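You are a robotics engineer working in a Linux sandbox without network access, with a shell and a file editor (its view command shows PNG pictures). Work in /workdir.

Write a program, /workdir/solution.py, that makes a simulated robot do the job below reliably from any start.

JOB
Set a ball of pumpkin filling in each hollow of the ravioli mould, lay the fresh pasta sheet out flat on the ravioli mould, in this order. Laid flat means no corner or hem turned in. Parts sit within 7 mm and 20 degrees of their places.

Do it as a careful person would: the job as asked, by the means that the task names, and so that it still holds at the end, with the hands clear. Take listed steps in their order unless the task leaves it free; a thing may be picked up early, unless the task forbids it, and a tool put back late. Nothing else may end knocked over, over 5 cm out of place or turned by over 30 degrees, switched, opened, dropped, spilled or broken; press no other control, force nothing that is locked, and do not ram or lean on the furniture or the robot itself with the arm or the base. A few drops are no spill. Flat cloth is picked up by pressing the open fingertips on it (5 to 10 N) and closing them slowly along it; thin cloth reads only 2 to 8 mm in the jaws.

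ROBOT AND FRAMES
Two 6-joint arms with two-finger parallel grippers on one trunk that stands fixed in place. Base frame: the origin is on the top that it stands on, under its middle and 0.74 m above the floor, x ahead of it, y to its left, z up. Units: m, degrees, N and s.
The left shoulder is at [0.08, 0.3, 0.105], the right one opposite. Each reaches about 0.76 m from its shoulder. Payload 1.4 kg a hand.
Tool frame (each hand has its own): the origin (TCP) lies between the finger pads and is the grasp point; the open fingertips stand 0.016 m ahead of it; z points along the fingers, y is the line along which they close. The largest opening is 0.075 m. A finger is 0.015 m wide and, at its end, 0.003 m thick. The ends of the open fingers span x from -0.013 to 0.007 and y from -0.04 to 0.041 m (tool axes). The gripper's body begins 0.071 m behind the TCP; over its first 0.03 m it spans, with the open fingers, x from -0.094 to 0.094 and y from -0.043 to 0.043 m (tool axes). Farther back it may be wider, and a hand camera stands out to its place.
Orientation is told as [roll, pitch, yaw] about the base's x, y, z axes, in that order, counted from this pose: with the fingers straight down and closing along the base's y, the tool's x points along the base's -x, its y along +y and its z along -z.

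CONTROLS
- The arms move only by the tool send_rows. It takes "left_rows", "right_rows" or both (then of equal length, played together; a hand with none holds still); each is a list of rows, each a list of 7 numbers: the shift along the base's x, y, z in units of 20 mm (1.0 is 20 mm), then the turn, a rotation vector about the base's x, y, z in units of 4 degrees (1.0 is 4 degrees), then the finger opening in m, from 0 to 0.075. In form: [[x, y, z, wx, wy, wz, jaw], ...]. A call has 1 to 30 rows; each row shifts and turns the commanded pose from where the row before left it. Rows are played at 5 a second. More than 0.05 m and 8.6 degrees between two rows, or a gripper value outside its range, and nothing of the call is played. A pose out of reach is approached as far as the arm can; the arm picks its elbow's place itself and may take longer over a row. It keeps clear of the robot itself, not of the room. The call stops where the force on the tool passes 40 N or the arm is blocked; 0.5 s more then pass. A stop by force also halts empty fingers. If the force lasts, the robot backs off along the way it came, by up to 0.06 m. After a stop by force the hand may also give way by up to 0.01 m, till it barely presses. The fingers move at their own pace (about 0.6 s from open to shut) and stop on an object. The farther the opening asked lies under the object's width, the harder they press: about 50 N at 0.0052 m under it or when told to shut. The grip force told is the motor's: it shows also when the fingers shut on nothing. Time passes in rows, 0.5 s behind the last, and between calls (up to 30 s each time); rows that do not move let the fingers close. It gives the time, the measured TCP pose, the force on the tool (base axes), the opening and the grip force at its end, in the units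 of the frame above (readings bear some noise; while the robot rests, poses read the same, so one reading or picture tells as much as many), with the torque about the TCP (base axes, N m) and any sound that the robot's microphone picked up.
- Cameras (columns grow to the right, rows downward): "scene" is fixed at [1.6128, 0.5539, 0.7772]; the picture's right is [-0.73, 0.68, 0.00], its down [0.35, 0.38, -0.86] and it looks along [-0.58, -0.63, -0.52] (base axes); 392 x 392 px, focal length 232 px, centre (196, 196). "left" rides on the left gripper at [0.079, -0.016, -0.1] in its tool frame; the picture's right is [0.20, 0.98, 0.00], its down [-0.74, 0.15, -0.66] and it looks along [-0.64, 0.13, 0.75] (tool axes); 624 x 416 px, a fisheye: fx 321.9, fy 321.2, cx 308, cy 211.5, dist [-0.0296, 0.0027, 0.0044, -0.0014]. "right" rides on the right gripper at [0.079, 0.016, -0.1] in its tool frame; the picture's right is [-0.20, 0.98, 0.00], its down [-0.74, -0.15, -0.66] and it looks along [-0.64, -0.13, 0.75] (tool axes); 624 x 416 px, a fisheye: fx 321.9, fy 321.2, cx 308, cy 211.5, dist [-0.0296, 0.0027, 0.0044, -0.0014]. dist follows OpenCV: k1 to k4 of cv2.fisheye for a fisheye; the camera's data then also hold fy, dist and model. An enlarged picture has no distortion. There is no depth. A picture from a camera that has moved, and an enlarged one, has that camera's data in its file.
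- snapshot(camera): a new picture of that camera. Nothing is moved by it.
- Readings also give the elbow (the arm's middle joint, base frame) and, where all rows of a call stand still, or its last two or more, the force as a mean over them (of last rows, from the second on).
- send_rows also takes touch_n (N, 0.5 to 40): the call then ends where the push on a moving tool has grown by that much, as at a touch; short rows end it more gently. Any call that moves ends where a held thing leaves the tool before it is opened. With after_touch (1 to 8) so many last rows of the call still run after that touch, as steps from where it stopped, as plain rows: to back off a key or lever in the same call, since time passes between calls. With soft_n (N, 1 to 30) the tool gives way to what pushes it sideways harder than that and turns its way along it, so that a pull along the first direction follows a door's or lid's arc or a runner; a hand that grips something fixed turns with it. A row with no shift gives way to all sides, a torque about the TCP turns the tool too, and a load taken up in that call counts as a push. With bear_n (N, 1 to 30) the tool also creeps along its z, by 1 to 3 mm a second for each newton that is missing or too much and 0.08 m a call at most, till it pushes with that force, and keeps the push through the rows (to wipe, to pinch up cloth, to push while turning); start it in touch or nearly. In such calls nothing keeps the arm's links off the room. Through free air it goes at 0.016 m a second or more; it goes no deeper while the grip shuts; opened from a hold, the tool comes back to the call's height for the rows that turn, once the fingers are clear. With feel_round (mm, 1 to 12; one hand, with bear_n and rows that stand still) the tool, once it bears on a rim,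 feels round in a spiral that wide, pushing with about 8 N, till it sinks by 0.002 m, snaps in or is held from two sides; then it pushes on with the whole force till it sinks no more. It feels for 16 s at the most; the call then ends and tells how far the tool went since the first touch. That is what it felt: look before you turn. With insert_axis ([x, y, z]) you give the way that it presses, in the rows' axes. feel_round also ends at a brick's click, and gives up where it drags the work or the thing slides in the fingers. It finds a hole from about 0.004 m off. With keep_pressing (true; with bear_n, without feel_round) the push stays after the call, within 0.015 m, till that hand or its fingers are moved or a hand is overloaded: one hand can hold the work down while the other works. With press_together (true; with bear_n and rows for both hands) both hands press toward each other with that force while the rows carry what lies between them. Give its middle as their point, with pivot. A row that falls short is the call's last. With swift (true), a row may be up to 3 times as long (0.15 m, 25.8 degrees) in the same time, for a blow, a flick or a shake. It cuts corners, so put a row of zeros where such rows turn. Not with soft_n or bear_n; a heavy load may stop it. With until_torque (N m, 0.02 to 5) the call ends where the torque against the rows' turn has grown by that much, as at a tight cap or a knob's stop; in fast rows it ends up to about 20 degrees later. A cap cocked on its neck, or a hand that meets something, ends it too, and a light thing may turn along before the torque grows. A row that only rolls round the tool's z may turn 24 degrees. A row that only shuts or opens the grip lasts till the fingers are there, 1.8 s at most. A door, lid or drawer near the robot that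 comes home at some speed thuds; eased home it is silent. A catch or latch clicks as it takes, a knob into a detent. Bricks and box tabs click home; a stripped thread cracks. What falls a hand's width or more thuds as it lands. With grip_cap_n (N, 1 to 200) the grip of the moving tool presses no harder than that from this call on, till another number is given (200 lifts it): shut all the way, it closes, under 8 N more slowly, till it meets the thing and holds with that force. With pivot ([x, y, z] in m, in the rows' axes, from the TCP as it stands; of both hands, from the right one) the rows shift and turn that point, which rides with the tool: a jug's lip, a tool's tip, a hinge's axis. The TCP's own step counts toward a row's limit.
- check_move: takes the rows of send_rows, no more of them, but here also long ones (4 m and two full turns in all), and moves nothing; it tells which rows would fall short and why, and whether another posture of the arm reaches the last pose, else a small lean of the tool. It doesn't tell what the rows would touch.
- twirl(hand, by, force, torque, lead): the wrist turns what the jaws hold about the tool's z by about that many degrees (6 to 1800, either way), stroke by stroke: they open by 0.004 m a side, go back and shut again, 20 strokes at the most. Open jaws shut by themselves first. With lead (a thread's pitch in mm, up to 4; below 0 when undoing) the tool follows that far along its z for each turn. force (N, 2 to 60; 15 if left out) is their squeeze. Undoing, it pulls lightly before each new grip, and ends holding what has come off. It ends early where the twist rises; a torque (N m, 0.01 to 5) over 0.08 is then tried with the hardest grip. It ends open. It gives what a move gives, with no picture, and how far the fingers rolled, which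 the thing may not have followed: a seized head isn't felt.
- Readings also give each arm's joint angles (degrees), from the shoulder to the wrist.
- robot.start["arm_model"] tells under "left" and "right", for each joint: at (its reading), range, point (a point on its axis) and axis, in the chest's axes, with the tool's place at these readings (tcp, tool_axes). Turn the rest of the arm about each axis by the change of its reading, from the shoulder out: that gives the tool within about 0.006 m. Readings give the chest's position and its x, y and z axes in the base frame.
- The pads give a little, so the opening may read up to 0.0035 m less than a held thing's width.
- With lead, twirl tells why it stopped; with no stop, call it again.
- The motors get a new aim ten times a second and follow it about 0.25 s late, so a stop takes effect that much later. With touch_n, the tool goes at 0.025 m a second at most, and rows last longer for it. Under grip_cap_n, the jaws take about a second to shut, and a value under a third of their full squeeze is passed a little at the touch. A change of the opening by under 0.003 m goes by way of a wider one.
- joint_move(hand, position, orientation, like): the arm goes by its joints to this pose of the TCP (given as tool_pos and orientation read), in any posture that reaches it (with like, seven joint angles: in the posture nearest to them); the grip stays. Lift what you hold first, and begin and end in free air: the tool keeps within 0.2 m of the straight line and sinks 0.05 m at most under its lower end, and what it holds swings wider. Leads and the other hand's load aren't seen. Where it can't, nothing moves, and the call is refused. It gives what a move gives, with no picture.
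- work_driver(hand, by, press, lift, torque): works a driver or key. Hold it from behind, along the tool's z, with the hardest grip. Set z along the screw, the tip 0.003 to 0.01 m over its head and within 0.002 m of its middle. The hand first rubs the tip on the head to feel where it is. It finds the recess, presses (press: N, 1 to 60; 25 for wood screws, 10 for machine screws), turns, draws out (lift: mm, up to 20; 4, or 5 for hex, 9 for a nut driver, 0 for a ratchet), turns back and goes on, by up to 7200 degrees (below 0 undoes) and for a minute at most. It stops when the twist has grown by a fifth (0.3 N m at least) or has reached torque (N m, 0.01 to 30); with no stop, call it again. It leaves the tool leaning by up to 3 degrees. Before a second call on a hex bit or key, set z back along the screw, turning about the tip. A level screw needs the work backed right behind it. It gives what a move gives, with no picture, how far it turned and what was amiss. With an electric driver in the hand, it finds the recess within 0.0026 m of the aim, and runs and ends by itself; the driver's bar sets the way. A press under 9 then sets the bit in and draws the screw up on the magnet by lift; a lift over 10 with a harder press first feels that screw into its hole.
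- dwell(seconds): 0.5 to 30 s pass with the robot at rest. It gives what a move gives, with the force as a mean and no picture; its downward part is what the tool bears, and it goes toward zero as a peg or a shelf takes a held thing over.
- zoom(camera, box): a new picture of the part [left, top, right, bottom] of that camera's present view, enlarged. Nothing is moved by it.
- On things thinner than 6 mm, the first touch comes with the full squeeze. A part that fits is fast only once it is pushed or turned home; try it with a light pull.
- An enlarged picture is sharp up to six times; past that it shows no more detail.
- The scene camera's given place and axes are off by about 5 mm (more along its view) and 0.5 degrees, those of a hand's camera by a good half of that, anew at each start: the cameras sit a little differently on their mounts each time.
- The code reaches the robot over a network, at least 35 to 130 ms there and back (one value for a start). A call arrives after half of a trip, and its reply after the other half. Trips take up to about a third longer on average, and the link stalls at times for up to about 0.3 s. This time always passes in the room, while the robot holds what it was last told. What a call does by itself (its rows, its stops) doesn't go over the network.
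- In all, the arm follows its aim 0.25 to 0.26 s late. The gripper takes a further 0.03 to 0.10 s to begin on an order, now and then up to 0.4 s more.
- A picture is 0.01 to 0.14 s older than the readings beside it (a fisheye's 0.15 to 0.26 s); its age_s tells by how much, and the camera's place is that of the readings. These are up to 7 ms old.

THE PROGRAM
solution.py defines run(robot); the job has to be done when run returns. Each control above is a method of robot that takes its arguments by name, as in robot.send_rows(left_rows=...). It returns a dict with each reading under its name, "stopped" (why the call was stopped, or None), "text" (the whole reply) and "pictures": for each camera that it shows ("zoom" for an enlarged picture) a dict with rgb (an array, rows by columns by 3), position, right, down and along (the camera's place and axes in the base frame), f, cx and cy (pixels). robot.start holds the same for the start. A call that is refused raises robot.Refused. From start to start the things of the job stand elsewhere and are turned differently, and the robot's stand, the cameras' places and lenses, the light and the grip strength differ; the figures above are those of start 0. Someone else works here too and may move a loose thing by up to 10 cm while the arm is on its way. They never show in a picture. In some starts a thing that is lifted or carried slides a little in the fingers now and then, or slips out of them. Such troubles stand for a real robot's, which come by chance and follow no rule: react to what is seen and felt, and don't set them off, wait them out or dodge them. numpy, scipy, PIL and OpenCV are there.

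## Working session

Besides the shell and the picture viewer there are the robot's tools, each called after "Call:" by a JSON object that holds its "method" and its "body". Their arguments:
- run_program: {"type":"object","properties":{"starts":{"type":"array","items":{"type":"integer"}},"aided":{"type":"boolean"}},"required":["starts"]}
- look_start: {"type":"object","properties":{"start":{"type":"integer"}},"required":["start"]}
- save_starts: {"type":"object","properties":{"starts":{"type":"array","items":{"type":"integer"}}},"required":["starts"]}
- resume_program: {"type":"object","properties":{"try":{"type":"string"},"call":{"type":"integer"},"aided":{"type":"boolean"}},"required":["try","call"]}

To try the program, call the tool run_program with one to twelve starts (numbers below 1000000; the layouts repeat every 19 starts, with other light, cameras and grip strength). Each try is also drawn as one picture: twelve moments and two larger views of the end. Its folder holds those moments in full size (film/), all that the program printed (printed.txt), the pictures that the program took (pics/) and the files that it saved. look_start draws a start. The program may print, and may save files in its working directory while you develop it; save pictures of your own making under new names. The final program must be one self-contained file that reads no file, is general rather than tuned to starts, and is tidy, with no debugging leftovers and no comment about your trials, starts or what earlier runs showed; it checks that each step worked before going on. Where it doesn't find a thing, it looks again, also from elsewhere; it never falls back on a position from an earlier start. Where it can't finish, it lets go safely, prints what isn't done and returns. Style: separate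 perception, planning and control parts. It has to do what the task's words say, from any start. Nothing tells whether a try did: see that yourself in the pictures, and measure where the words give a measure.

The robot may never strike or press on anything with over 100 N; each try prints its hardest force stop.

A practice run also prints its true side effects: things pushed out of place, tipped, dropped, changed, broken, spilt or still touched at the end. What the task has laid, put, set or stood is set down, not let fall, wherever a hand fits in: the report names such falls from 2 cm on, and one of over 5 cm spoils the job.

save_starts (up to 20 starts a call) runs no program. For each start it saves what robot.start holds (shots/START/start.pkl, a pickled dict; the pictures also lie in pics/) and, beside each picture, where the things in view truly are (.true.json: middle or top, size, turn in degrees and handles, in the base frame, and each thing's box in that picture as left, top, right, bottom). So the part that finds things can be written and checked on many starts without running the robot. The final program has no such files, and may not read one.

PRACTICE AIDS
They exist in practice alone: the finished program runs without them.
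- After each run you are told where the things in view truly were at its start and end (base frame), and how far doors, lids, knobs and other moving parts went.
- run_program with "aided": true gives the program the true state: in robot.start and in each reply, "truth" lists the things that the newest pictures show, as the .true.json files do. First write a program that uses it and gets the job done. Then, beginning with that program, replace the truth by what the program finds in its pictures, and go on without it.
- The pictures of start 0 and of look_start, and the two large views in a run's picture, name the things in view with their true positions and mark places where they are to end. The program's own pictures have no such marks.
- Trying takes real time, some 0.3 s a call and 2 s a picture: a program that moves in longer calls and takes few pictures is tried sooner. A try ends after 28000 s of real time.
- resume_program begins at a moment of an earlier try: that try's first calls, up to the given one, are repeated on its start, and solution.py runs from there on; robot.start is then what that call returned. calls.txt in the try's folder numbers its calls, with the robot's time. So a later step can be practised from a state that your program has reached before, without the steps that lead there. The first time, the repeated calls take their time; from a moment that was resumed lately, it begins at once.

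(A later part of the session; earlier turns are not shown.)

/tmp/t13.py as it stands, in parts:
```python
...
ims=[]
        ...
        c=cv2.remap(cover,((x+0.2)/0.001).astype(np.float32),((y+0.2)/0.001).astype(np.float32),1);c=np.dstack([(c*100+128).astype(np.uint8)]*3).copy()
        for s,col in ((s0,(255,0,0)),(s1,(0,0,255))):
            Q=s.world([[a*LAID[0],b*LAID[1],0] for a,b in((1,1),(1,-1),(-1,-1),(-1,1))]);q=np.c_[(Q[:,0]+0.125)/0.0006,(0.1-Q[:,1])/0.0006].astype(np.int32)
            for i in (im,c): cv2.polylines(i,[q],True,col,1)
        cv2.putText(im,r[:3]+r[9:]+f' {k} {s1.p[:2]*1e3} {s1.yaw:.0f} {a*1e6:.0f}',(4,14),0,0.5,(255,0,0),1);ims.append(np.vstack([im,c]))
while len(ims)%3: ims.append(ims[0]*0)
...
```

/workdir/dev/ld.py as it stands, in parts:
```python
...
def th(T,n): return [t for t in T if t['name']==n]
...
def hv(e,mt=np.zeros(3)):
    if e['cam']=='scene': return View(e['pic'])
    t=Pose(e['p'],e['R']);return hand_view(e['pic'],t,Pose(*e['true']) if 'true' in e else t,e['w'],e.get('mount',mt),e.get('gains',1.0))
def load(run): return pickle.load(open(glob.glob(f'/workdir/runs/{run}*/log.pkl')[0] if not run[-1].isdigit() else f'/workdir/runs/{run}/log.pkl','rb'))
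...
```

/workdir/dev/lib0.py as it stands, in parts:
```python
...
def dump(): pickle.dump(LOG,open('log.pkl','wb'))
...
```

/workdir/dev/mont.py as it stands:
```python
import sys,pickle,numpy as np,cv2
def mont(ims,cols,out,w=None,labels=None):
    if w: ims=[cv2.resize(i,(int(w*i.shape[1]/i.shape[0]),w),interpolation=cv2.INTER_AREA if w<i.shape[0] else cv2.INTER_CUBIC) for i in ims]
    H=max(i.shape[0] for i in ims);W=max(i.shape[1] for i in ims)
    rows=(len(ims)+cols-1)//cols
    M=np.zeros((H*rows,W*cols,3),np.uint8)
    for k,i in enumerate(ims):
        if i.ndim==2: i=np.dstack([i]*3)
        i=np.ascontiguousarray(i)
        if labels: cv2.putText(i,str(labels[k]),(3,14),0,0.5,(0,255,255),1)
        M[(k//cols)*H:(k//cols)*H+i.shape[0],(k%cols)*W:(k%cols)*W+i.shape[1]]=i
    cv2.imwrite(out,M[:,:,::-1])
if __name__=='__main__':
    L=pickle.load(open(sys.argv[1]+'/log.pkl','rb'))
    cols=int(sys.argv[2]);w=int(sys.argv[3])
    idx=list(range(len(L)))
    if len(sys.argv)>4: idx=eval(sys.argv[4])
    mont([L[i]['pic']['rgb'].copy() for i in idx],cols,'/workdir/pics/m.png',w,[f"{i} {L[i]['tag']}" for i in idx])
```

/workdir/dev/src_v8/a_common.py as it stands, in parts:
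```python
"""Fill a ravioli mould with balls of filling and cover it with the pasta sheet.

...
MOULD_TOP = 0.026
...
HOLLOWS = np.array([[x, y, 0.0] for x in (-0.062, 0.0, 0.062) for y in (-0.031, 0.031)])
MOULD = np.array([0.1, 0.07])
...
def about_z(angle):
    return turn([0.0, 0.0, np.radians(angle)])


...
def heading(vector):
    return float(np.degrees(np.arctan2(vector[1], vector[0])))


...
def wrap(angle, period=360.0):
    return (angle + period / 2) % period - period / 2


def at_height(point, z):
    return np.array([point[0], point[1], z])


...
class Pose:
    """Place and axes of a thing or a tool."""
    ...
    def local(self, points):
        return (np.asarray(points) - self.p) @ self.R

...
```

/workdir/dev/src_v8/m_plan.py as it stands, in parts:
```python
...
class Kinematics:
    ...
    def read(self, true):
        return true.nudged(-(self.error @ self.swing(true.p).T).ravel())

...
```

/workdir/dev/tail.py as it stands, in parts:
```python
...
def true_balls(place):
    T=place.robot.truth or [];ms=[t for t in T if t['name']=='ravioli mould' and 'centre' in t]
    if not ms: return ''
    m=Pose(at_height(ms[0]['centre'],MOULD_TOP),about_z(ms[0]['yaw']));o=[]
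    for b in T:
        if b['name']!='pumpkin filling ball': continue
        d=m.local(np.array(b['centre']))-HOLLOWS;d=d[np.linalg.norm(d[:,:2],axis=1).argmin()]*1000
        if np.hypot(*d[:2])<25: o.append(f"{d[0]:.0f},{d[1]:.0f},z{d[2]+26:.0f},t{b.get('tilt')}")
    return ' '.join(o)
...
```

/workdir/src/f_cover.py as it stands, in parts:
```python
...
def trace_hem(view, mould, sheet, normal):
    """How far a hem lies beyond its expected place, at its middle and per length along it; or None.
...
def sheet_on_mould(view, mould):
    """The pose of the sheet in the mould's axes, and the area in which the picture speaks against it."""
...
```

```bash
cd /workdir; cat > dev/tid.sh <<'EOF'
#!/bin/bash
for d in runs/$1_start${2:-*}; do echo "== $d $(cat $d/printed.txt | head -2)"; grep -E "STRESS| hold |pinched|at entry|followed|laid| nudge |interrupted|failed|lost|no stance|jammed|resync|not seen|! " $d/dbg.txt | grep -v "stops so far" | sed -E 's/ (-?[0-9]+,-?[0-9]+,z2[0-2],t[0-9]+ ?){1,6}$//; s/\[\[.*\]\]//; s/ top [0-9.]+//; s/(nudge \[[^]]*\] \[[^]]*\]).*/\1/; s/ +/ /g; s/^\[([0-9]+) [0-9]+s\]/\1/; s/ 0\. ?\]/]/g' | cut -c1-130 | awk '/ nudge \[/{printf " >%s", substr($0,index($0,"nudge")+5); next}{printf "\n%s",$0}'; echo; done
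EOF
chmod +x dev/tid.sh; dev/tid.sh 056
```

```text
== runs/056_start100 

127 mould lost
199 STRESS 5 -10
200 hold left 1 -24 0
233 pinched 2.9
235 balls at entry [1. 1.7 1.7] 2.9
244 laid [-9.3 -1.7] -8 148 TRUE [-7,-3,6] 0.99 > [58.2 0.] [22.3 0.]
260 laid [ 8.3 -2.3] -15 50 TRUE [10,-2,5] 1.0 > [-56. 59.] [-13. -0. -0.]
274 laid [-0.2 2.8] -12 117 TRUE [1,2,6] 1.0 > [-87. -28. -0.] [ -0. -16.2 -0. ]
290 laid [-3.8 -6.8] -4 59 TRUE [-3,-7,6] 1.0 > [31. 38.] [0. 9.]
305 laid [-2.6 1.1] -2 80 TRUE [0,0,6] 1.0
== runs/056_start101 

4 resync [ 0.2 4.2 -1.4] [0.2 0.2 0.4]
12 resync [-5.7 2.3 -0.4] [-0.1 0.3 -0.4]
24 resync [ 4.6 -3.2 0.7] [0.6 0.]
31 mould lost
145 resync [ 0.7 -1.1 3.9] [-0.9 0.2 0.4]
157 resync [ 0. 3. -3.9] [ 0.6 0.8 -0.1]
210 STRESS 2 11
211 hold left 1 -33 0
244 pinched 2.7
245 resync [ 2.4 0. -3.7] [-0.8 -0.7 -0.5]
247 balls at entry [] 2.7
249 mould followed [-1.1 -0.7] 0.2
261 laid [ 7.3 -2.8] 14 588 TRUE [4,-5,6] 0.95
263 resync [-1.7 1. 4.7] [ 0.4 -0. 0.2] > [73.5 0.] [10. 0.]
278 laid [ 4.9 -6.4] 12 352 TRUE [3,-7,6] 0.99  > [-87. 24.] [ 0. 22.]
288 ! ['left hand out of reach, approached as far as the arm can: row 1 (row 1: joint 4 at its end (1 is at the shoulder); short b
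288 nudge interrupted out of reach
291 resync [ 5.7 -5. -6.3] [-1.4 -1.2 0.3]
294 laid [0. 1.7] 9 221 TRUE [-1,0,6] 0.98  > [ 87. -34.] [ -0. -13.1 -0. ]
309 laid [ 1.6 -4.4] 4 105 TRUE [2,-6,6] 0.99  > [-31. 42.] [0. 8.2]
326 laid [-0.7 2.5] 4 135 TRUE [-1,1,6] 1.0 
== runs/056_start102 

143 take failed left [414.2 14. 0.8] pitch -12 50.3
186 STRESS 3 -14
187 hold left 1 -18 12
219 pinched 2.9
221 balls at entry [0.9 1. 0.4 0.4] 2.7
231 laid [-5.2 0.4] -17 379 TRUE [-1,0,6] 0.97 > [62.3 0.] [18.2 0.]
245 resync [ 3.5 -2.5 1.1] [ 0.1 -0.1 0.4]
248 laid [11. 9.1] -26 220 TRUE [14,7,5] 1.0 > [-31. -26. -0.] [ -0. -22. -0.]
262 resync [-1.5 4.3 -5.2] [-0.2 0.3 -0.9]
265 laid [ 8.3 -8.6] -17 64 TRUE [9,-12,5] 1.0
267 resync [-0.5 -0.8 4.7] [-0.2 0.2] > [-52. 59.] [-18. -0. -0.]
280 laid [-5. -7.] -14 186 TRUE [-4,-7,5] 1.0 > [87. 20.] [ 0. 21.5]
296 laid [-0.1 4.2] -7 24 TRUE [1,4,6] 1.0 > [-87. -34. -0.] [-0. -9. -0.]
310 resync [ 0. -3.2 -4.2] [0.4 0. 0.2]
313 laid [-2.6 1.5] -5 40 TRUE [-1,2,6] 1.0
315 resync [-0.4 3.8 3.4] [ 0.6 0.2 -0.2]
== runs/056_start103 

155 mould lost
189 resync [-2.7 1.3 -2.6] [ 0.2 0.4 -0.2]
227 resync [ 3.5 -1.8 1.7] [-0.9 -0.3 0.4]
229 STRESS 7 12
230 hold left 1 -24 0
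261 pinched 3.1
263 balls at entry [1.5 1.4 1.4] 3.1
274 laid [ 8.1 -8. ] 18 784 TRUE [7,-9,6] 0.94 > [73.5 0.] [10. 0.]
290 laid [ 5.4 -10.1] 15 469 TRUE [5,-11,5] 0.99 > [-87. 14.] [ 0. 22.]
300 ! ['left hand out of reach, approached as far as the arm can: row 5 (row 5: joint 4 at its end (1 is at the shoulder); short b
300 nudge interrupted out of reach
303 resync [-27.1 13.1 -4.1] [ 3.5 6.7 -0.6]
306 laid [-10.7 7. ] 8 249 TRUE [-10,5,6] 0.98 > [68. 0.] [6. 0.]
322 laid [-7.6 7.1] 6 99 TRUE [-9,4,6] 0.99 > [ 31. -36.] [ -0. -10.3 -0. ]
342 laid [-5.7 -8. ] 2 30 TRUE [-6,-8,6] 0.99 > [31. 42.] [ 0. 12.]
353 ! ['left hand out of reach, approached as far as the arm can: row 4 (row 4: joint 4 at its end (1 is at the shoulder); short b
353 nudge interrupted out of reach
356 resync [-13.8 11.2 1.9] [2.8 3.7 0.2]
359 laid [-2.5 7.2] 6 251 TRUE [-2,6,6] 0.98 > [ 31. -38.] [-0. -9. -0.]
376 laid [ 1.3 -3.9] 3 89 TRUE [-1,-4,6] 1.0 > [-31. 42.] [0. 6.]
390 laid [-2.5 -0.7] 5 97 TRUE [-2,-1,6] 0.99
== runs/056_start105 

104 mould lost
195 STRESS 7 -11
196 hold left 1 -21 4
229 pinched 1.9
231 balls at entry [1. 1.7 1.6 1.3] 1.9
240 laid [-1.9 -9.4] -7 99 TRUE [1,-9,6] 0.98 > [65.6 0.] [14.9 0.]
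255 laid [ 6.6 -8.3] -10 42 TRUE [8,-9,6] 1.0 > [-60. 59.] [-16. -0. -0.]
269 laid [-4.7 -3.1] -4 35 TRUE [-4,-3,6] 1.0 > [72. 0.] [3. 0.]
282 laid [-3. -3.] -5 38 TRUE [-3,-4,6] 1.0 > [87. 38.] [0. 9.5]
297 laid [-1.9 1.5] -2 3 TRUE [-1,1,6] 1.0
== runs/056_start106 

195 STRESS 2 -11
196 hold left 1 -30 0
229 pinched 2.1
231 balls at entry [1.4 1.6 1.5] 2.1
241 laid [-2. -0.7] -14 239 TRUE [-4,-1,6] 0.98
243 resync [-2.5 2.4 3.4] [-0.2 0.1 -0.5] > [65.5 0.] [15. 0.]
257 laid [6.6 7.2] -20 118 TRUE [10,6,5] 1.0 > [-87. -10. -0.] [ -0. -22. -0.]
270 resync [ 1.6 -4.1 -3.7] [ 0.1 0.1 -0.1]
273 laid [ 0.7 -0.2] -11 74 TRUE [3,-2,6] 1.0 > [87. 32.] [ 0. 12.4]
289 laid [5.9 3.3] -7 59 TRUE [7,6,6] 1.0
291 resync [-1.8 3.8 3.3] [-0.4 0.2 0.3] > [-64. 59.] [-4.7 -0. -0. ]
303 laid [2.3 7. ] -7 49 TRUE [5,8,6] 1.0 > [-87. -30. -0.] [ -0. -19.4 -0. ]
318 resync [ 2.8 -3.2 -2.8] [ 0.1 -0.3 -0.3]
321 laid [2.5 7.3] -7 92 TRUE [6,7,6] 1.0
323 resync [-4.1 0.7 4.2] [0.6 0. 0.6] > [-87. -30. -0.] [ -0. -24. -0.]
335 resync [ 4.1 -0.2 -5.5] [-0.3 -0.1 -0.3]
338 laid [5.1 9.3] -10 116 TRUE [7,9,6] 1.0
340 resync [-2.3 0.6 3.6] [ 0.2 -0. 0.3] > [-87. -24. -0.] [ -0. -27. -0.]
354 laid [-3.2 -3. ] 1 0 TRUE [-3,-3,6] 1.0 > [31. 44.] [0. 6.]
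367 resync [ 3.9 -0.3 -2.2] [ 0.2 -0.3 -0. ]
370 laid [-1.6 0.7] 1 0 TRUE [-2,0,6] 1.0
372 resync [-2. 3. 2.4] [-0. -0. -0.5]
== runs/056_start109 

239 STRESS 8 14
240 hold left -1 0 4
269 ! ['stopped in row 6 (left hand): the held thing left the tool; the commanded pose is now the measured one'] [0.1427, -0.0631,
271 pinched 2.6
272 resync [ 2.5 1.4 -2.8] [ 0.8 -0.6 -0.2]
274 balls at entry [0.2 0.3 0.4 0.3 0.2 0.2] 2.6
284 laid [ 5.3 -4.7] 15 420 TRUE [9,-4,6] 0.98 > [72.8 0.] [10. 0.]
301 laid [17.6 -6.3] 19 735 TRUE [18,-4,5] 1.0
303 resync [-2.5 -2.7 2.2] [-0.5 0.3] > [-31. 28.] [ 0. 22.]
315 resync [ 3.5 3.1 -0.7] [ 0.5 -0.2 0.3]
318 laid [ 8.6 10.4] 14 127 TRUE [11,12,5] 1.0 > [-54. -59. -0.] [-18.9 -0. -0. ]
334 laid [-2.5 7.9] 10 73 TRUE [0,9,6] 1.0 > [ 87. -24.] [ -0. -22.8 -0. ]
351 laid [ 3.5 -5.3] 1 0 TRUE [6,-3,6] 1.0 > [-31. 42.] [0. 6.]
367 laid [ 1.6 -2.4] 0 0 TRUE [4,-1,6] 1.0
== runs/056_start110 

188 resync [-2.2 -2.2 -4.6] [-0.1 0.5 -0.2]
205 resync [2.5 2.1 4.9] [-0.5 -0.5 0.3]
209 resync [-2.4 -1.2 -3.2] [-0.4 0.2 -0.9]
225 resync [2.4 2.2 3.2] [-0.4 -0.4 0.7]
227 STRESS 4 9
228 hold left 1 -24 0
259 pinched 0.0
265 hold left 1 -24 0
296 pinched 3.1
298 balls at entry [1.8 1.3 1.2] 3.1
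309 laid [-1.2 -2.5] 13 190 TRUE [0,-4,6] 0.98 > [66.3 0.] [14.2 0.]
323 laid [ 1.6 -7.8] 9 146 TRUE [1,-6,5] 1.0 > [-87. 26.] [ 0. 22.]
333 ! ['left hand out of reach, approached as far as the arm can: row 3 (row 3: joint 4 at its end (1 is at the shoulder); short b
333 nudge interrupted out of reach
336 resync [ 2.8 -4.5 -8.8] [-0.2 0. -0.1]
339 laid [-6.9 7.1] 3 8 TRUE [-6,7,6] 1.0
341 resync [-1.7 3.1 3.4] [-0.1 -0.2 -0. ] > [ 31. -38.] [-0. -9. -0.]
356 laid [-2.9 -0.3] 0 74 TRUE [-4,0,6] 1.0
== runs/056_start111 

175 STRESS 3 -10
176 hold left 1 -18 16
205 ! ['stopped in row 7 (left hand): the held thing left the tool; the commanded pose is now the measured one'] [0.556, 0.2409, 0
207 pinched 2.0
209 balls at entry [1.7 3.1 2.1 1.7] 2.0
219 laid [-3.4 1.2] -12 104 TRUE [-1,0,6] 0.98 > [64.1 0.] [16.4 0.]
234 laid [ 4.9 10.7] -17 168 TRUE [7,7,5] 1.0 > [-87. -12. -0.] [ -0. -22. -0.]
249 laid [-4.8 -3.8] -11 90 TRUE [-2,-4,5] 1.0 > [87. 26.] [ 0. 21.2]
263 laid [-1. 6.1] -4 2 TRUE [1,5,6] 1.0 > [-31. -40. -0.] [-0. -6.3 -0. ]
280 laid [-2.1 -1. ] -1 50 TRUE [0,1,6] 1.0
== runs/056_start112 

70 take failed left [ 111.6 -132.4 18. ] pitch -4 49.7
519 no stance [ 65.7 -178.8 18. ]
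625 no stance [ 114.4 -238.7 18. ]
659 resync [-0.7 3.8 1.8] [ 0.1 -0. -0.1]
663 resync [-0.8 -2.9 -2.9] [ 0. 0. -0.3]
680 STRESS 4 12
681 hold left 1 -9 16
712 pinched 3.2
714 balls at entry [0.3 0.4 0.8 0.4] 3.2
724 laid [ 6.8 -5.2] 19 623 TRUE [7,-5,6] 0.95 > [73.5 0.] [10. 0.]
738 resync [ 3.3 -1.5 -2.6] [0. 0.3 0.6]
741 laid [ 9.9 -7.3] 18 555 TRUE [9,-8,6] 0.96 > [-87. 12.] [ 0. 22.]
757 laid [1.8 1.7] 12 228 TRUE [-1,0,6] 0.97 > [-87. 32.] [ 0. 23.]
772 laid [-5.2 13.9] 7 551 TRUE [-8,12,7] 0.97 0,-1,z21,t0 0,-1,z21,t0 0,0,z21,t0 0,-1,z21,t0 4,-2,z23,t16 > [ 31. -30.] [ -0. -20.4 -0. ]
790 laid [ -3.1 -11.2] 1 148 TRUE [-4,-10,6] 0.96 > [31. 38.] [ 0. 12.]
805 laid [-0.2 -4. ] 3 30 TRUE [-2,-3,7] 0.96 > [-31. 42.] [0. 7.5]
820 laid [-2.7 1.3] 5 15 TRUE [-5,2,7] 0.97
== runs/056_start96 

6 resync [-0.1 -2.2 3.5] [0.2 0.2 0.1]
59 take failed left [165.9 461. 18. ] pitch 0 50.4
242 STRESS 3 8
243 hold left -1 0 0
272 ! ['stopped in row 2 (left hand): the held thing left the tool; the commanded pose is now the measured one'] [0.1759, -0.0555,
274 pinched 2.9
276 balls at entry [0.3 0.4 0.5 0.4 0.5 0.2] 2.9
286 laid [ 2.4 -8.4] 12 208 TRUE [5,-6,6] 0.98
289 ! ["left hand out of reach, approached as far as the arm can: row 2 (row 2: the arm would meet the robot's body; short by 0.00
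289 nudge interrupted out of reach
294 laid [ 3. -8.5] 12 199 TRUE [5,-6,6] 0.98 > [-87. 22.] [ 0. 22.]
312 laid [-5.2 0.5] 8 21 TRUE [-3,3,6] 0.97
316 nudge interrupted no clear way
320 laid [-5.2 0.6] 8 21 TRUE [-3,3,6] 0.97
324 nudge interrupted no clear way
328 laid [-5. 0.6] 8 21 TRUE [-3,3,6] 0.97
332 nudge interrupted no clear way
336 laid [-5.2 0.5] 8 21 TRUE [-3,3,6] 0.97
339 ! ["left hand out of reach, approached as far as the arm can: row 2 (row 2: the arm would meet the robot's body; short by 0.00
339 nudge interrupted out of reach
344 laid [-0.6 2. ] 1 6 TRUE [-3,3,6] 0.97
== runs/056_start99 

103 ! ["left hand out of reach, approached as far as the arm can: row 1 (row 1: the arm would meet the robot's body; short by 0.00
103 interrupted out of reach
136 jammed 0.0315
196 STRESS 5 9
197 hold left 1 -15 0
228 pinched 2.5
230 balls at entry [0.5 0.5 0.5] 2.5
242 laid [-4.2 1.2] 7 47 TRUE [-3,2,6] 0.98 > [63.3 0.] [17.2 0.]
257 laid [-1.6 -0.6] 6 20 TRUE [0,0,6] 1.0
```

```bash
cd /workdir && python3 - <<'EOF'
s=open('/tmp/t13.py').read().replace("ims.append(np.vstack([im,c]))","""[cv2.rectangle(im,(int((0.125-h[0])/0.0006),int((0.1-h[1])/0.0006)),(int((0.125+h[0])/0.0006),int((0.1+h[1])/0.0006)),(0,160,0),1) for h in (MOULD,)];ims.append(im)""").replace("((s0,(255,0,0)),(s1,(0,0,255)))","((s1,(0,0,255)),)")
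open('/tmp/t17.py','w').write(s)
EOF
python3 /tmp/t17.py 056_start112:2:3:6 056_start106:4:5:8 056_start109:5 056_start96:6 056_start100:4
```

```text
(no output)
```

View /workdir/pics/m.png

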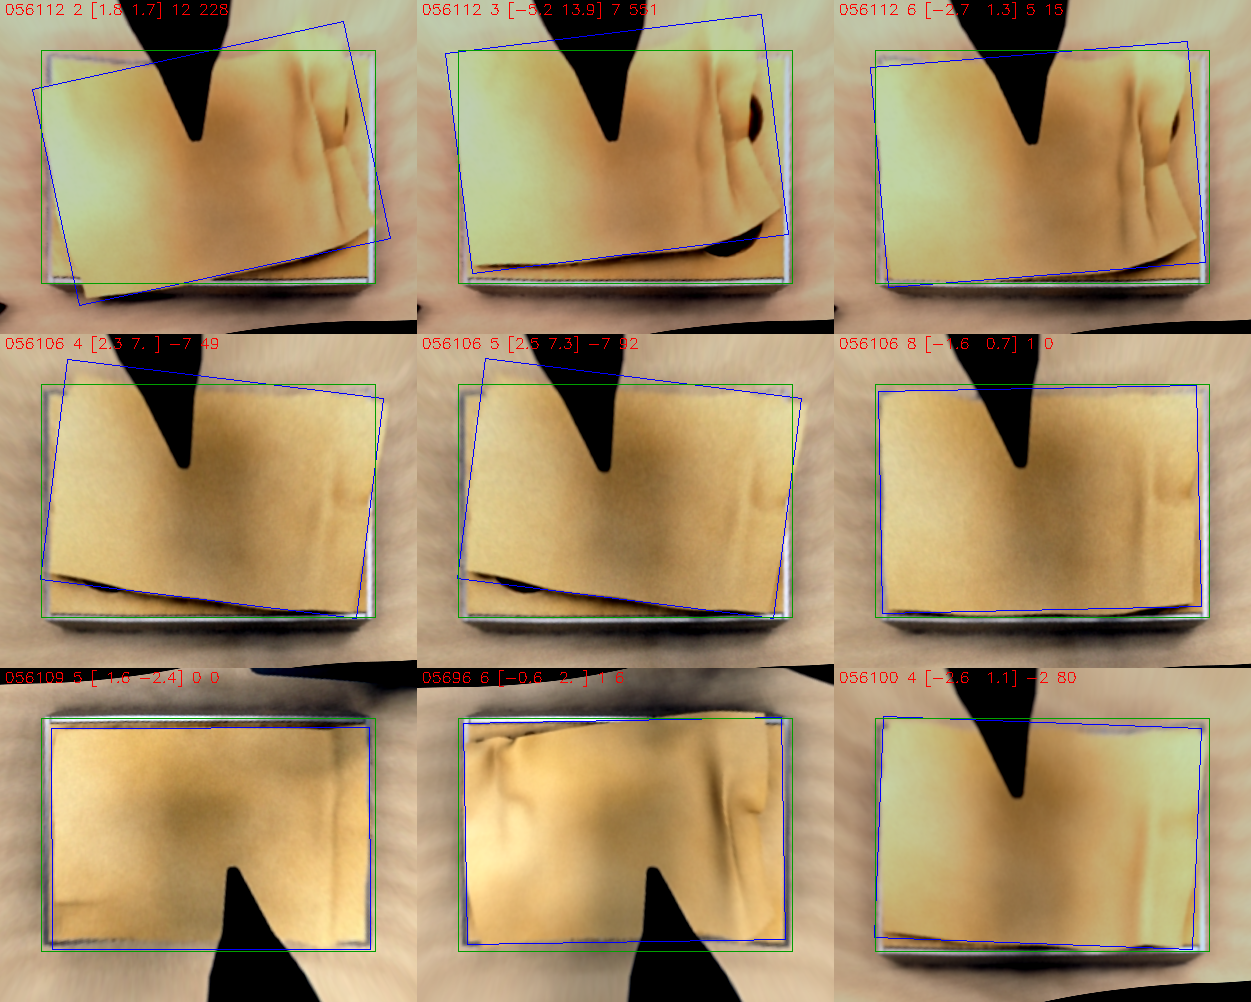

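```bash
cd /workdir && cat > /tmp/t18.py <<'EOF'
exec(open('/workdir/dev/ld.py').read())
rows=[];names=[]
for d in sorted(glob.glob('runs/04[6-9]*')+glob.glob('runs/05*')+glob.glob('runs/06*')):
    try: txt=[l for l in open(d+'/dbg.txt') if '] laid ' in l]
    except: continue
    if not txt or 'TRUE' not in txt[0]: continue
    L=[e for e in load(d[5:]) if e.get('extra') and e['extra'][0]=='laid']
    for k,(l,e) in enumerate(zip(txt,L)):
        if 'TRUE' not in l: continue
        t=l.split('TRUE')[1].split();c=np.array(json.loads(t[0]),float);C=np.array(json.loads(t[1]),float)
        yaw=wrap(heading(C[0]+C[3]-C[1]-C[2]),180)
        v=hv(e);m=Pose(*e['extra'][1]);s,a=sheet_on_mould(v,m)[:2];near=np.sign(m.local(v.camera.p)[1])
        T=Pose(np.r_[c[:2]/1e3,0],about_z(s.yaw));dx=T.local(s.p)*1e3
        tr=lambda n:(lambda h:np.nan if h is None else h[0]*1e3)(trace_hem(v,m,s,np.array(n,float)))
        rows.append([dx[0],dx[1]*near,s.yaw-yaw,k,tr([1,0,0])+dx[0],-tr([-1,0,0])+dx[0],tr([0,near,0])+dx[1]*near,float(t[2]),c[0],c[1]*near,yaw,*(m.local(v.camera.p)*1e3)]);names.append(d[5:8]+d[14:])
R=np.array(rows);pickle.dump((R,names),open('/tmp/R.pkl','wb'))
print('start  n  ex   ey(near)  eyaw | head tail near | cam')
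for n in dict.fromkeys(names):
    S=R[[x==n for x in names]];S=S[1:] if len(S)>1 else S
    print(n,len(S),np.nanmean(S[:,:3],0),np.nanstd(S[:,:2],0),np.nanmean(S[:,4:7],0),np.isnan(S[:,4:7]).sum(0),S[0,-3:].round())
EOF
python3 /tmp/t18.py 2>&1 | grep -v -i warn
```

```text
  print(n,len(S),np.nanmean(S[:,:3],0),np.nanstd(S[:,:2],0),np.nanmean(S[:,4:7],0),np.isnan(S[:,4:7]).sum(0),S[0,-3:].round())
start  n  ex   ey(near)  eyaw | head tail near | cam
04625 4 [-1.2  0.2  0.7] [0.9 0.8] [-5.6  1.4  0.1] [0 0 1] [  24. -132.  204.]
04844 1 [-1.   1.3 -0.5] [0. 0.] [-5.2  1.2  1.3] [0 0 0] [  25. -134.  206.]
04944 1 [ 3.1 -0.1 -0.1] [0. 0.] [-0.   4.8 -0.1] [0 0 0] [  27. -133.  208.]
05144 1 [ 2.8 -0.6 -2. ] [0. 0.] [-0.9  4.2 -0.6] [0 0 0] [  23. -131.  204.]
05244 2 [ 2.8 -0.6  0.9] [0.  0.1] [ nan  4.2 -1. ] [2 0 0] [  26. -133.  205.]
05358 3 [ 0.3 -0.6 -0.5] [1.2 2.5] [-3.   2.3 -3.5] [1 0 0] [-15. 105. 206.]
05362 2 [-1.4  0.  -0.3] [0.9 0.6] [-2.4 -1.1 -0.1] [0 0 0] [  16. -134.  209.]
05363 4 [-0.2 -0.1  1.2] [1.6 1.7] [-4.8  1.2 -0.5] [1 0 0] [  24. -137.  208.]
05367 1 [-1.4 -0.2  0.1] [0. 0.] [-1.5 -1.4 -0.2] [0 0 0] [  23. -135.  209.]
05368 4 [-0.3 -0.2  0. ] [0.5 0.9] [-1.5  0.2 -0. ] [0 0 0] [  21. -126.  212.]
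05369 2 [ 1.  -0.3 -0. ] [0.3 0.3] [ 0.8  1.1 -0.3] [0 0 0] [  19. -128.  217.]
05370 1 [-0.3  0.5 -0.6] [0. 0.] [-0.3 -0.2  0.5] [0 0 0] [  27. -136.  207.]
05372 2 [-2.5 -0.2 -0.2] [0.7 0.8] [-2.8 -2.  -1. ] [0 0 0] [  14. -122.  211.]
05373 1 [-2.6  0.6  0.2] [0. 0.] [-3.4 -2.2  0.6] [0 0 0] [  27. -129.  201.]
05374 2 [-1.6 -0.1 -1.6] [0.  0.9] [-2.2 -1.5  0.8] [0 0 1] [  24. -127.  209.]
05375 3 [-1.3 -0.3 -0.1] [0.7 1. ] [-6.7  1.3 -0.4] [0 0 0] [  16. -107.  212.]
056100 4 [-1.6 -0.3 -0.3] [0.7 0.6] [-2.2 -1.3 -0.3] [0 0 0] [  12. -130.  202.]
056101 4 [ 0.8 -1.2  0.5] [0.9 0.6] [-0.6  3.2 -1.8] [1 0 1] [  29. -132.  203.]
056102 5 [-1.8 -0.6 -0.6] [0.9 1.3] [-2.1 -1.6 -0.3] [0 0 1] [  22. -132.  202.]
056103 7 [ 0.5 -1.   0.7] [1. 1.] [-2.2  2.5 -1.7] [2 0 4] [  20. -127.  210.]
056105 4 [-0.8 -0.4 -0.9] [0.5 0.4] [-2.5  0.1 -0.4] [0 0 0] [  22. -129.  196.]
056106 8 [-1.8  0.3 -0.4] [1.4 1.2] [-2.3 -1.6  0.1] [0 0 3] [  19. -127.  204.]
056109 5 [-2.3 -1.4  0.6] [0.6 0.6] [-4.1 -1.6 -1.4] [0 0 0] [-17. 112. 218.]
056110 3 [ 0.2  0.7 -0.5] [0.8 0.9] [-4.   1.6 -0.5] [0 0 0] [  19. -119.  211.]
056111 4 [-2.5 -0.4 -0.2] [0.4 1.8] [-2.5 -2.5 -0.9] [0 0 2] [  27. -124.  199.]
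056112 6 [ 2.   0.  -0.1] [0.9 1.1] [-3.7  2.4  0. ] [5 0 0] [  18. -122.  210.]
05696 6 [-1.6 -1.9  0.8] [1.8 0.4] [-8.8  1.1 -2.6] [1 0 1] [-16. 110. 212.]
05699 1 [-1.6  0.5  0.7] [0. 0.] [-2.5 -1.   0.4] [0 0 0] [  23. -130.  210.]
```

```bash
cd /workdir && cat > /tmp/t19.py <<'EOF'
exec(open('/workdir/dev/ld.py').read())
for d in sorted(glob.glob(f'runs/{sys.argv[1]}*')):
    L=load(d[5:]);out={};m=None
    for e in L:
        T=e['truth'] or [];ms=[t for t in T if t['name']=='ravioli mould' and 'centre' in t]
        if ms: m=Pose(at_height(ms[0]['centre'],MOULD_TOP),about_z(ms[0]['yaw']))
        if m is None: continue
        for b in th(T,'pumpkin filling ball'):
            dd=m.local(np.array(b['centre']))-HOLLOWS;k=np.linalg.norm(dd[:,:2],axis=1).argmin();q=dd[k]*1000
            if np.hypot(*q[:2])<12 and q[2]<0 and e['w']<0.018:
                s=f"{q[0]:.0f},{q[1]:.0f},z{q[2]+26:.0f},t{b.get('tilt')}"
                if not out.get(k) or abs(out[k][-1][2]-q).max()>1.5: out.setdefault(k,[]).append((e['tag'].split()[0],s,q))
    print(d[-9:],' | '.join(f"{k}: "+' > '.join((f"{t} " if len(v)>1 else '')+s for t,s,_ in v) for k,v in sorted(out.items())).replace('-0,','0,'))
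EOF
python3 /tmp/t19.py 056; python3 /tmp/t19.py 053
```

```text
_start100 0: 1,1,z21,t0 | 1: -1,-2,z21,t0 | 2: 1,-2,z21,t0 | 3: 1,-1,z21,t0 | 4: 0,0,z21,t0 | 5: -1,-2,z21,t0
_start101 0: 0,-2,z21,t0 | 1: 0,-1,z21,t0 | 2: 0,0,z21,t0 | 3: 1,0,z21,t0 | 4: -1,0,z21,t0 | 5: 0,-1,z21,t0
_start102 0: 0,-2,z21,t0 | 1: 0,-1,z21,t0 | 2: -1,-1,z21,t0 | 3: -1,0,z21,t0 | 4: c182 1,-1,z21,t0 > c279 3,0,z21,t0 | 5: 0,-1,z21,t0
_start103 0: -1,-1,z21,t0 | 1: -1,0,z21,t0 | 2: -1,0,z21,t0 | 3: -1,-1,z21,t0 | 4: c207 0,-2,z21,t0 > c305 -1,-4,z21,t0 | 5: 0,-1,z21,t0
_start105 0: 2,-2,z21,t0 | 1: c171 -1,0,z21,t0 > c254 -4,1,z21,t0 | 2: 1,0,z21,t0 | 3: 1,-1,z21,t0 | 4: 1,1,z21,t0 | 5: 0,0,z21,t0
_start106 0: c149 0,-2,z21,t0 > c288 1,-4,z21,t0 | 1: 1,0,z21,t0 | 2: 1,-2,z21,t0 | 3: 1,0,z21,t0 | 4: -1,1,z21,t0 | 5: c149 1,-2,z21,t0 > c272 1,1,z21,t0
_start109 0: 0,-2,z21,t0 | 1: -1,-2,z21,t0 | 2: -1,0,z21,t0 | 3: -1,0,z21,t0 | 4: 0,0,z21,t0 | 5: c189 -2,0,z21,t0 > c333 4,-5,z21,t0
_start110 0: c165 1,1,z21,t0 > c322 -2,1,z21,t0 | 1: -1,1,z21,t0 | 2: 1,-1,z21,t0 | 3: -1,1,z21,t0 | 4: c165 0,1,z21,t0 > c338 0,-2,z21,t0 | 5: 0,0,z21,t0
_start111 0: 0,-2,z21,t0 | 1: 0,0,z21,t0 | 2: 2,-1,z21,t0 | 3: 0,-1,z21,t0 | 4: 0,0,z21,t0 | 5: c171 1,0,z21,t0 > c248 1,4,z21,t0
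_start112 0: 0,0,z21,t0 | 1: c661 0,-1,z21,t0 > c771 4,-2,z23,t16 > c789 1,1,z22,t6 | 2: 0,-1,z21,t0 | 3: 0,-1,z21,t0 | 4: c661 0,-1,z21,t0 > c756 0,-3,z21,t0 | 5: 0,-1,z21,t0
6_start96 0: -1,-1,z21,t0 | 1: 0,0,z21,t0 | 2: -1,-1,z21,t0 | 3: -1,0,z21,t0 | 4: c193 -1,0,z21,t0 > c311 -4,-1,z21,t0 | 5: 1,0,z21,t0
6_start99 0: -1,-2,z21,t0 | 1: 0,-2,z21,t0 | 2: 0,0,z21,t0 | 3: -1,1,z21,t0 | 4: 0,-1,z21,t0 | 5: 0,0,z21,t0
3_start58 0: 1,0,z21,t0 | 1: -1,0,z21,t0 | 2: 0,0,z21,t0 | 3: 0,-1,z21,t0 | 4: -2,-1,z21,t0 | 5: 1,-1,z21,t0
3_start62 0: 1,-2,z21,t0 | 1: 0,-1,z21,t0 | 2: 2,-1,z21,t0 | 3: 3,1,z21,t0 | 4: 1,1,z21,t0 | 5: 1,-2,z21,t0
3_start63 0: 1,0,z21,t0 | 1: 0,-1,z21,t0 | 2: 0,-2,z21,t0 | 3: 0,0,z21,t0 | 4: 0,1,z21,t0 | 5: 0,-1,z21,t0
3_start67 0: 1,-1,z21,t0 | 1: 0,1,z21,t0 | 2: 1,1,z21,t0 | 3: 1,-1,z21,t0 | 4: 1,1,z21,t0 | 5: 0,0,z21,t0
3_start68 0: 1,-1,z21,t0 | 1: 1,-1,z21,t0 | 2: 2,-1,z21,t0 | 3: 0,0,z21,t0 | 4: 0,-1,z21,t0 | 5: 0,-1,z21,t0
3_start69 0: -1,1,z21,t0 | 1: 1,0,z21,t0 | 2: 2,-2,z21,t0 | 3: 1,-1,z21,t0 | 4: -1,1,z21,t0 | 5: 1,-1,z21,t0
3_start70 0: 2,-2,z21,t0 | 1: 3,0,z21,t0 | 2: 1,-1,z21,t0 | 3: 0,-1,z21,t0 | 4: -1,0,z21,t0 | 5: 0,0,z21,t0
3_start71 0: -1,0,z21,t0 | 1: -1,-1,z21,t0 | 2: 0,0,z21,t0 | 3: -2,1,z21,t0 | 4: 0,0,z21,t0 | 5: -3,-1,z21,t0
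3_start72 0: -1,0,z21,t0 | 1: 1,-1,z21,t0 | 2: -1,-2,z21,t0 | 3: 0,0,z21,t0 | 4: -1,2,z21,t0 | 5: 0,0,z21,t0
3_start73 0: 1,-1,z21,t0 | 1: 0,-1,z21,t0 | 2: 0,-2,z21,t0 | 3: 1,-2,z21,t0 | 4: -1,0,z21,t0 | 5: 0,-2,z21,t0
3_start74 0: 2,-1,z21,t0 | 1: 1,-1,z21,t0 | 2: 1,0,z21,t0 | 3: 1,-1,z21,t0 | 4: 0,1,z21,t0 | 5: 1,0,z21,t0
3_start75 0: 0,0,z21,t0 | 1: 0,1,z21,t0 | 2: -1,-1,z21,t0 | 3: 0,-1,z21,t0 | 4: -1,-1,z21,t0 | 5: 0,-1,z21,t0
```

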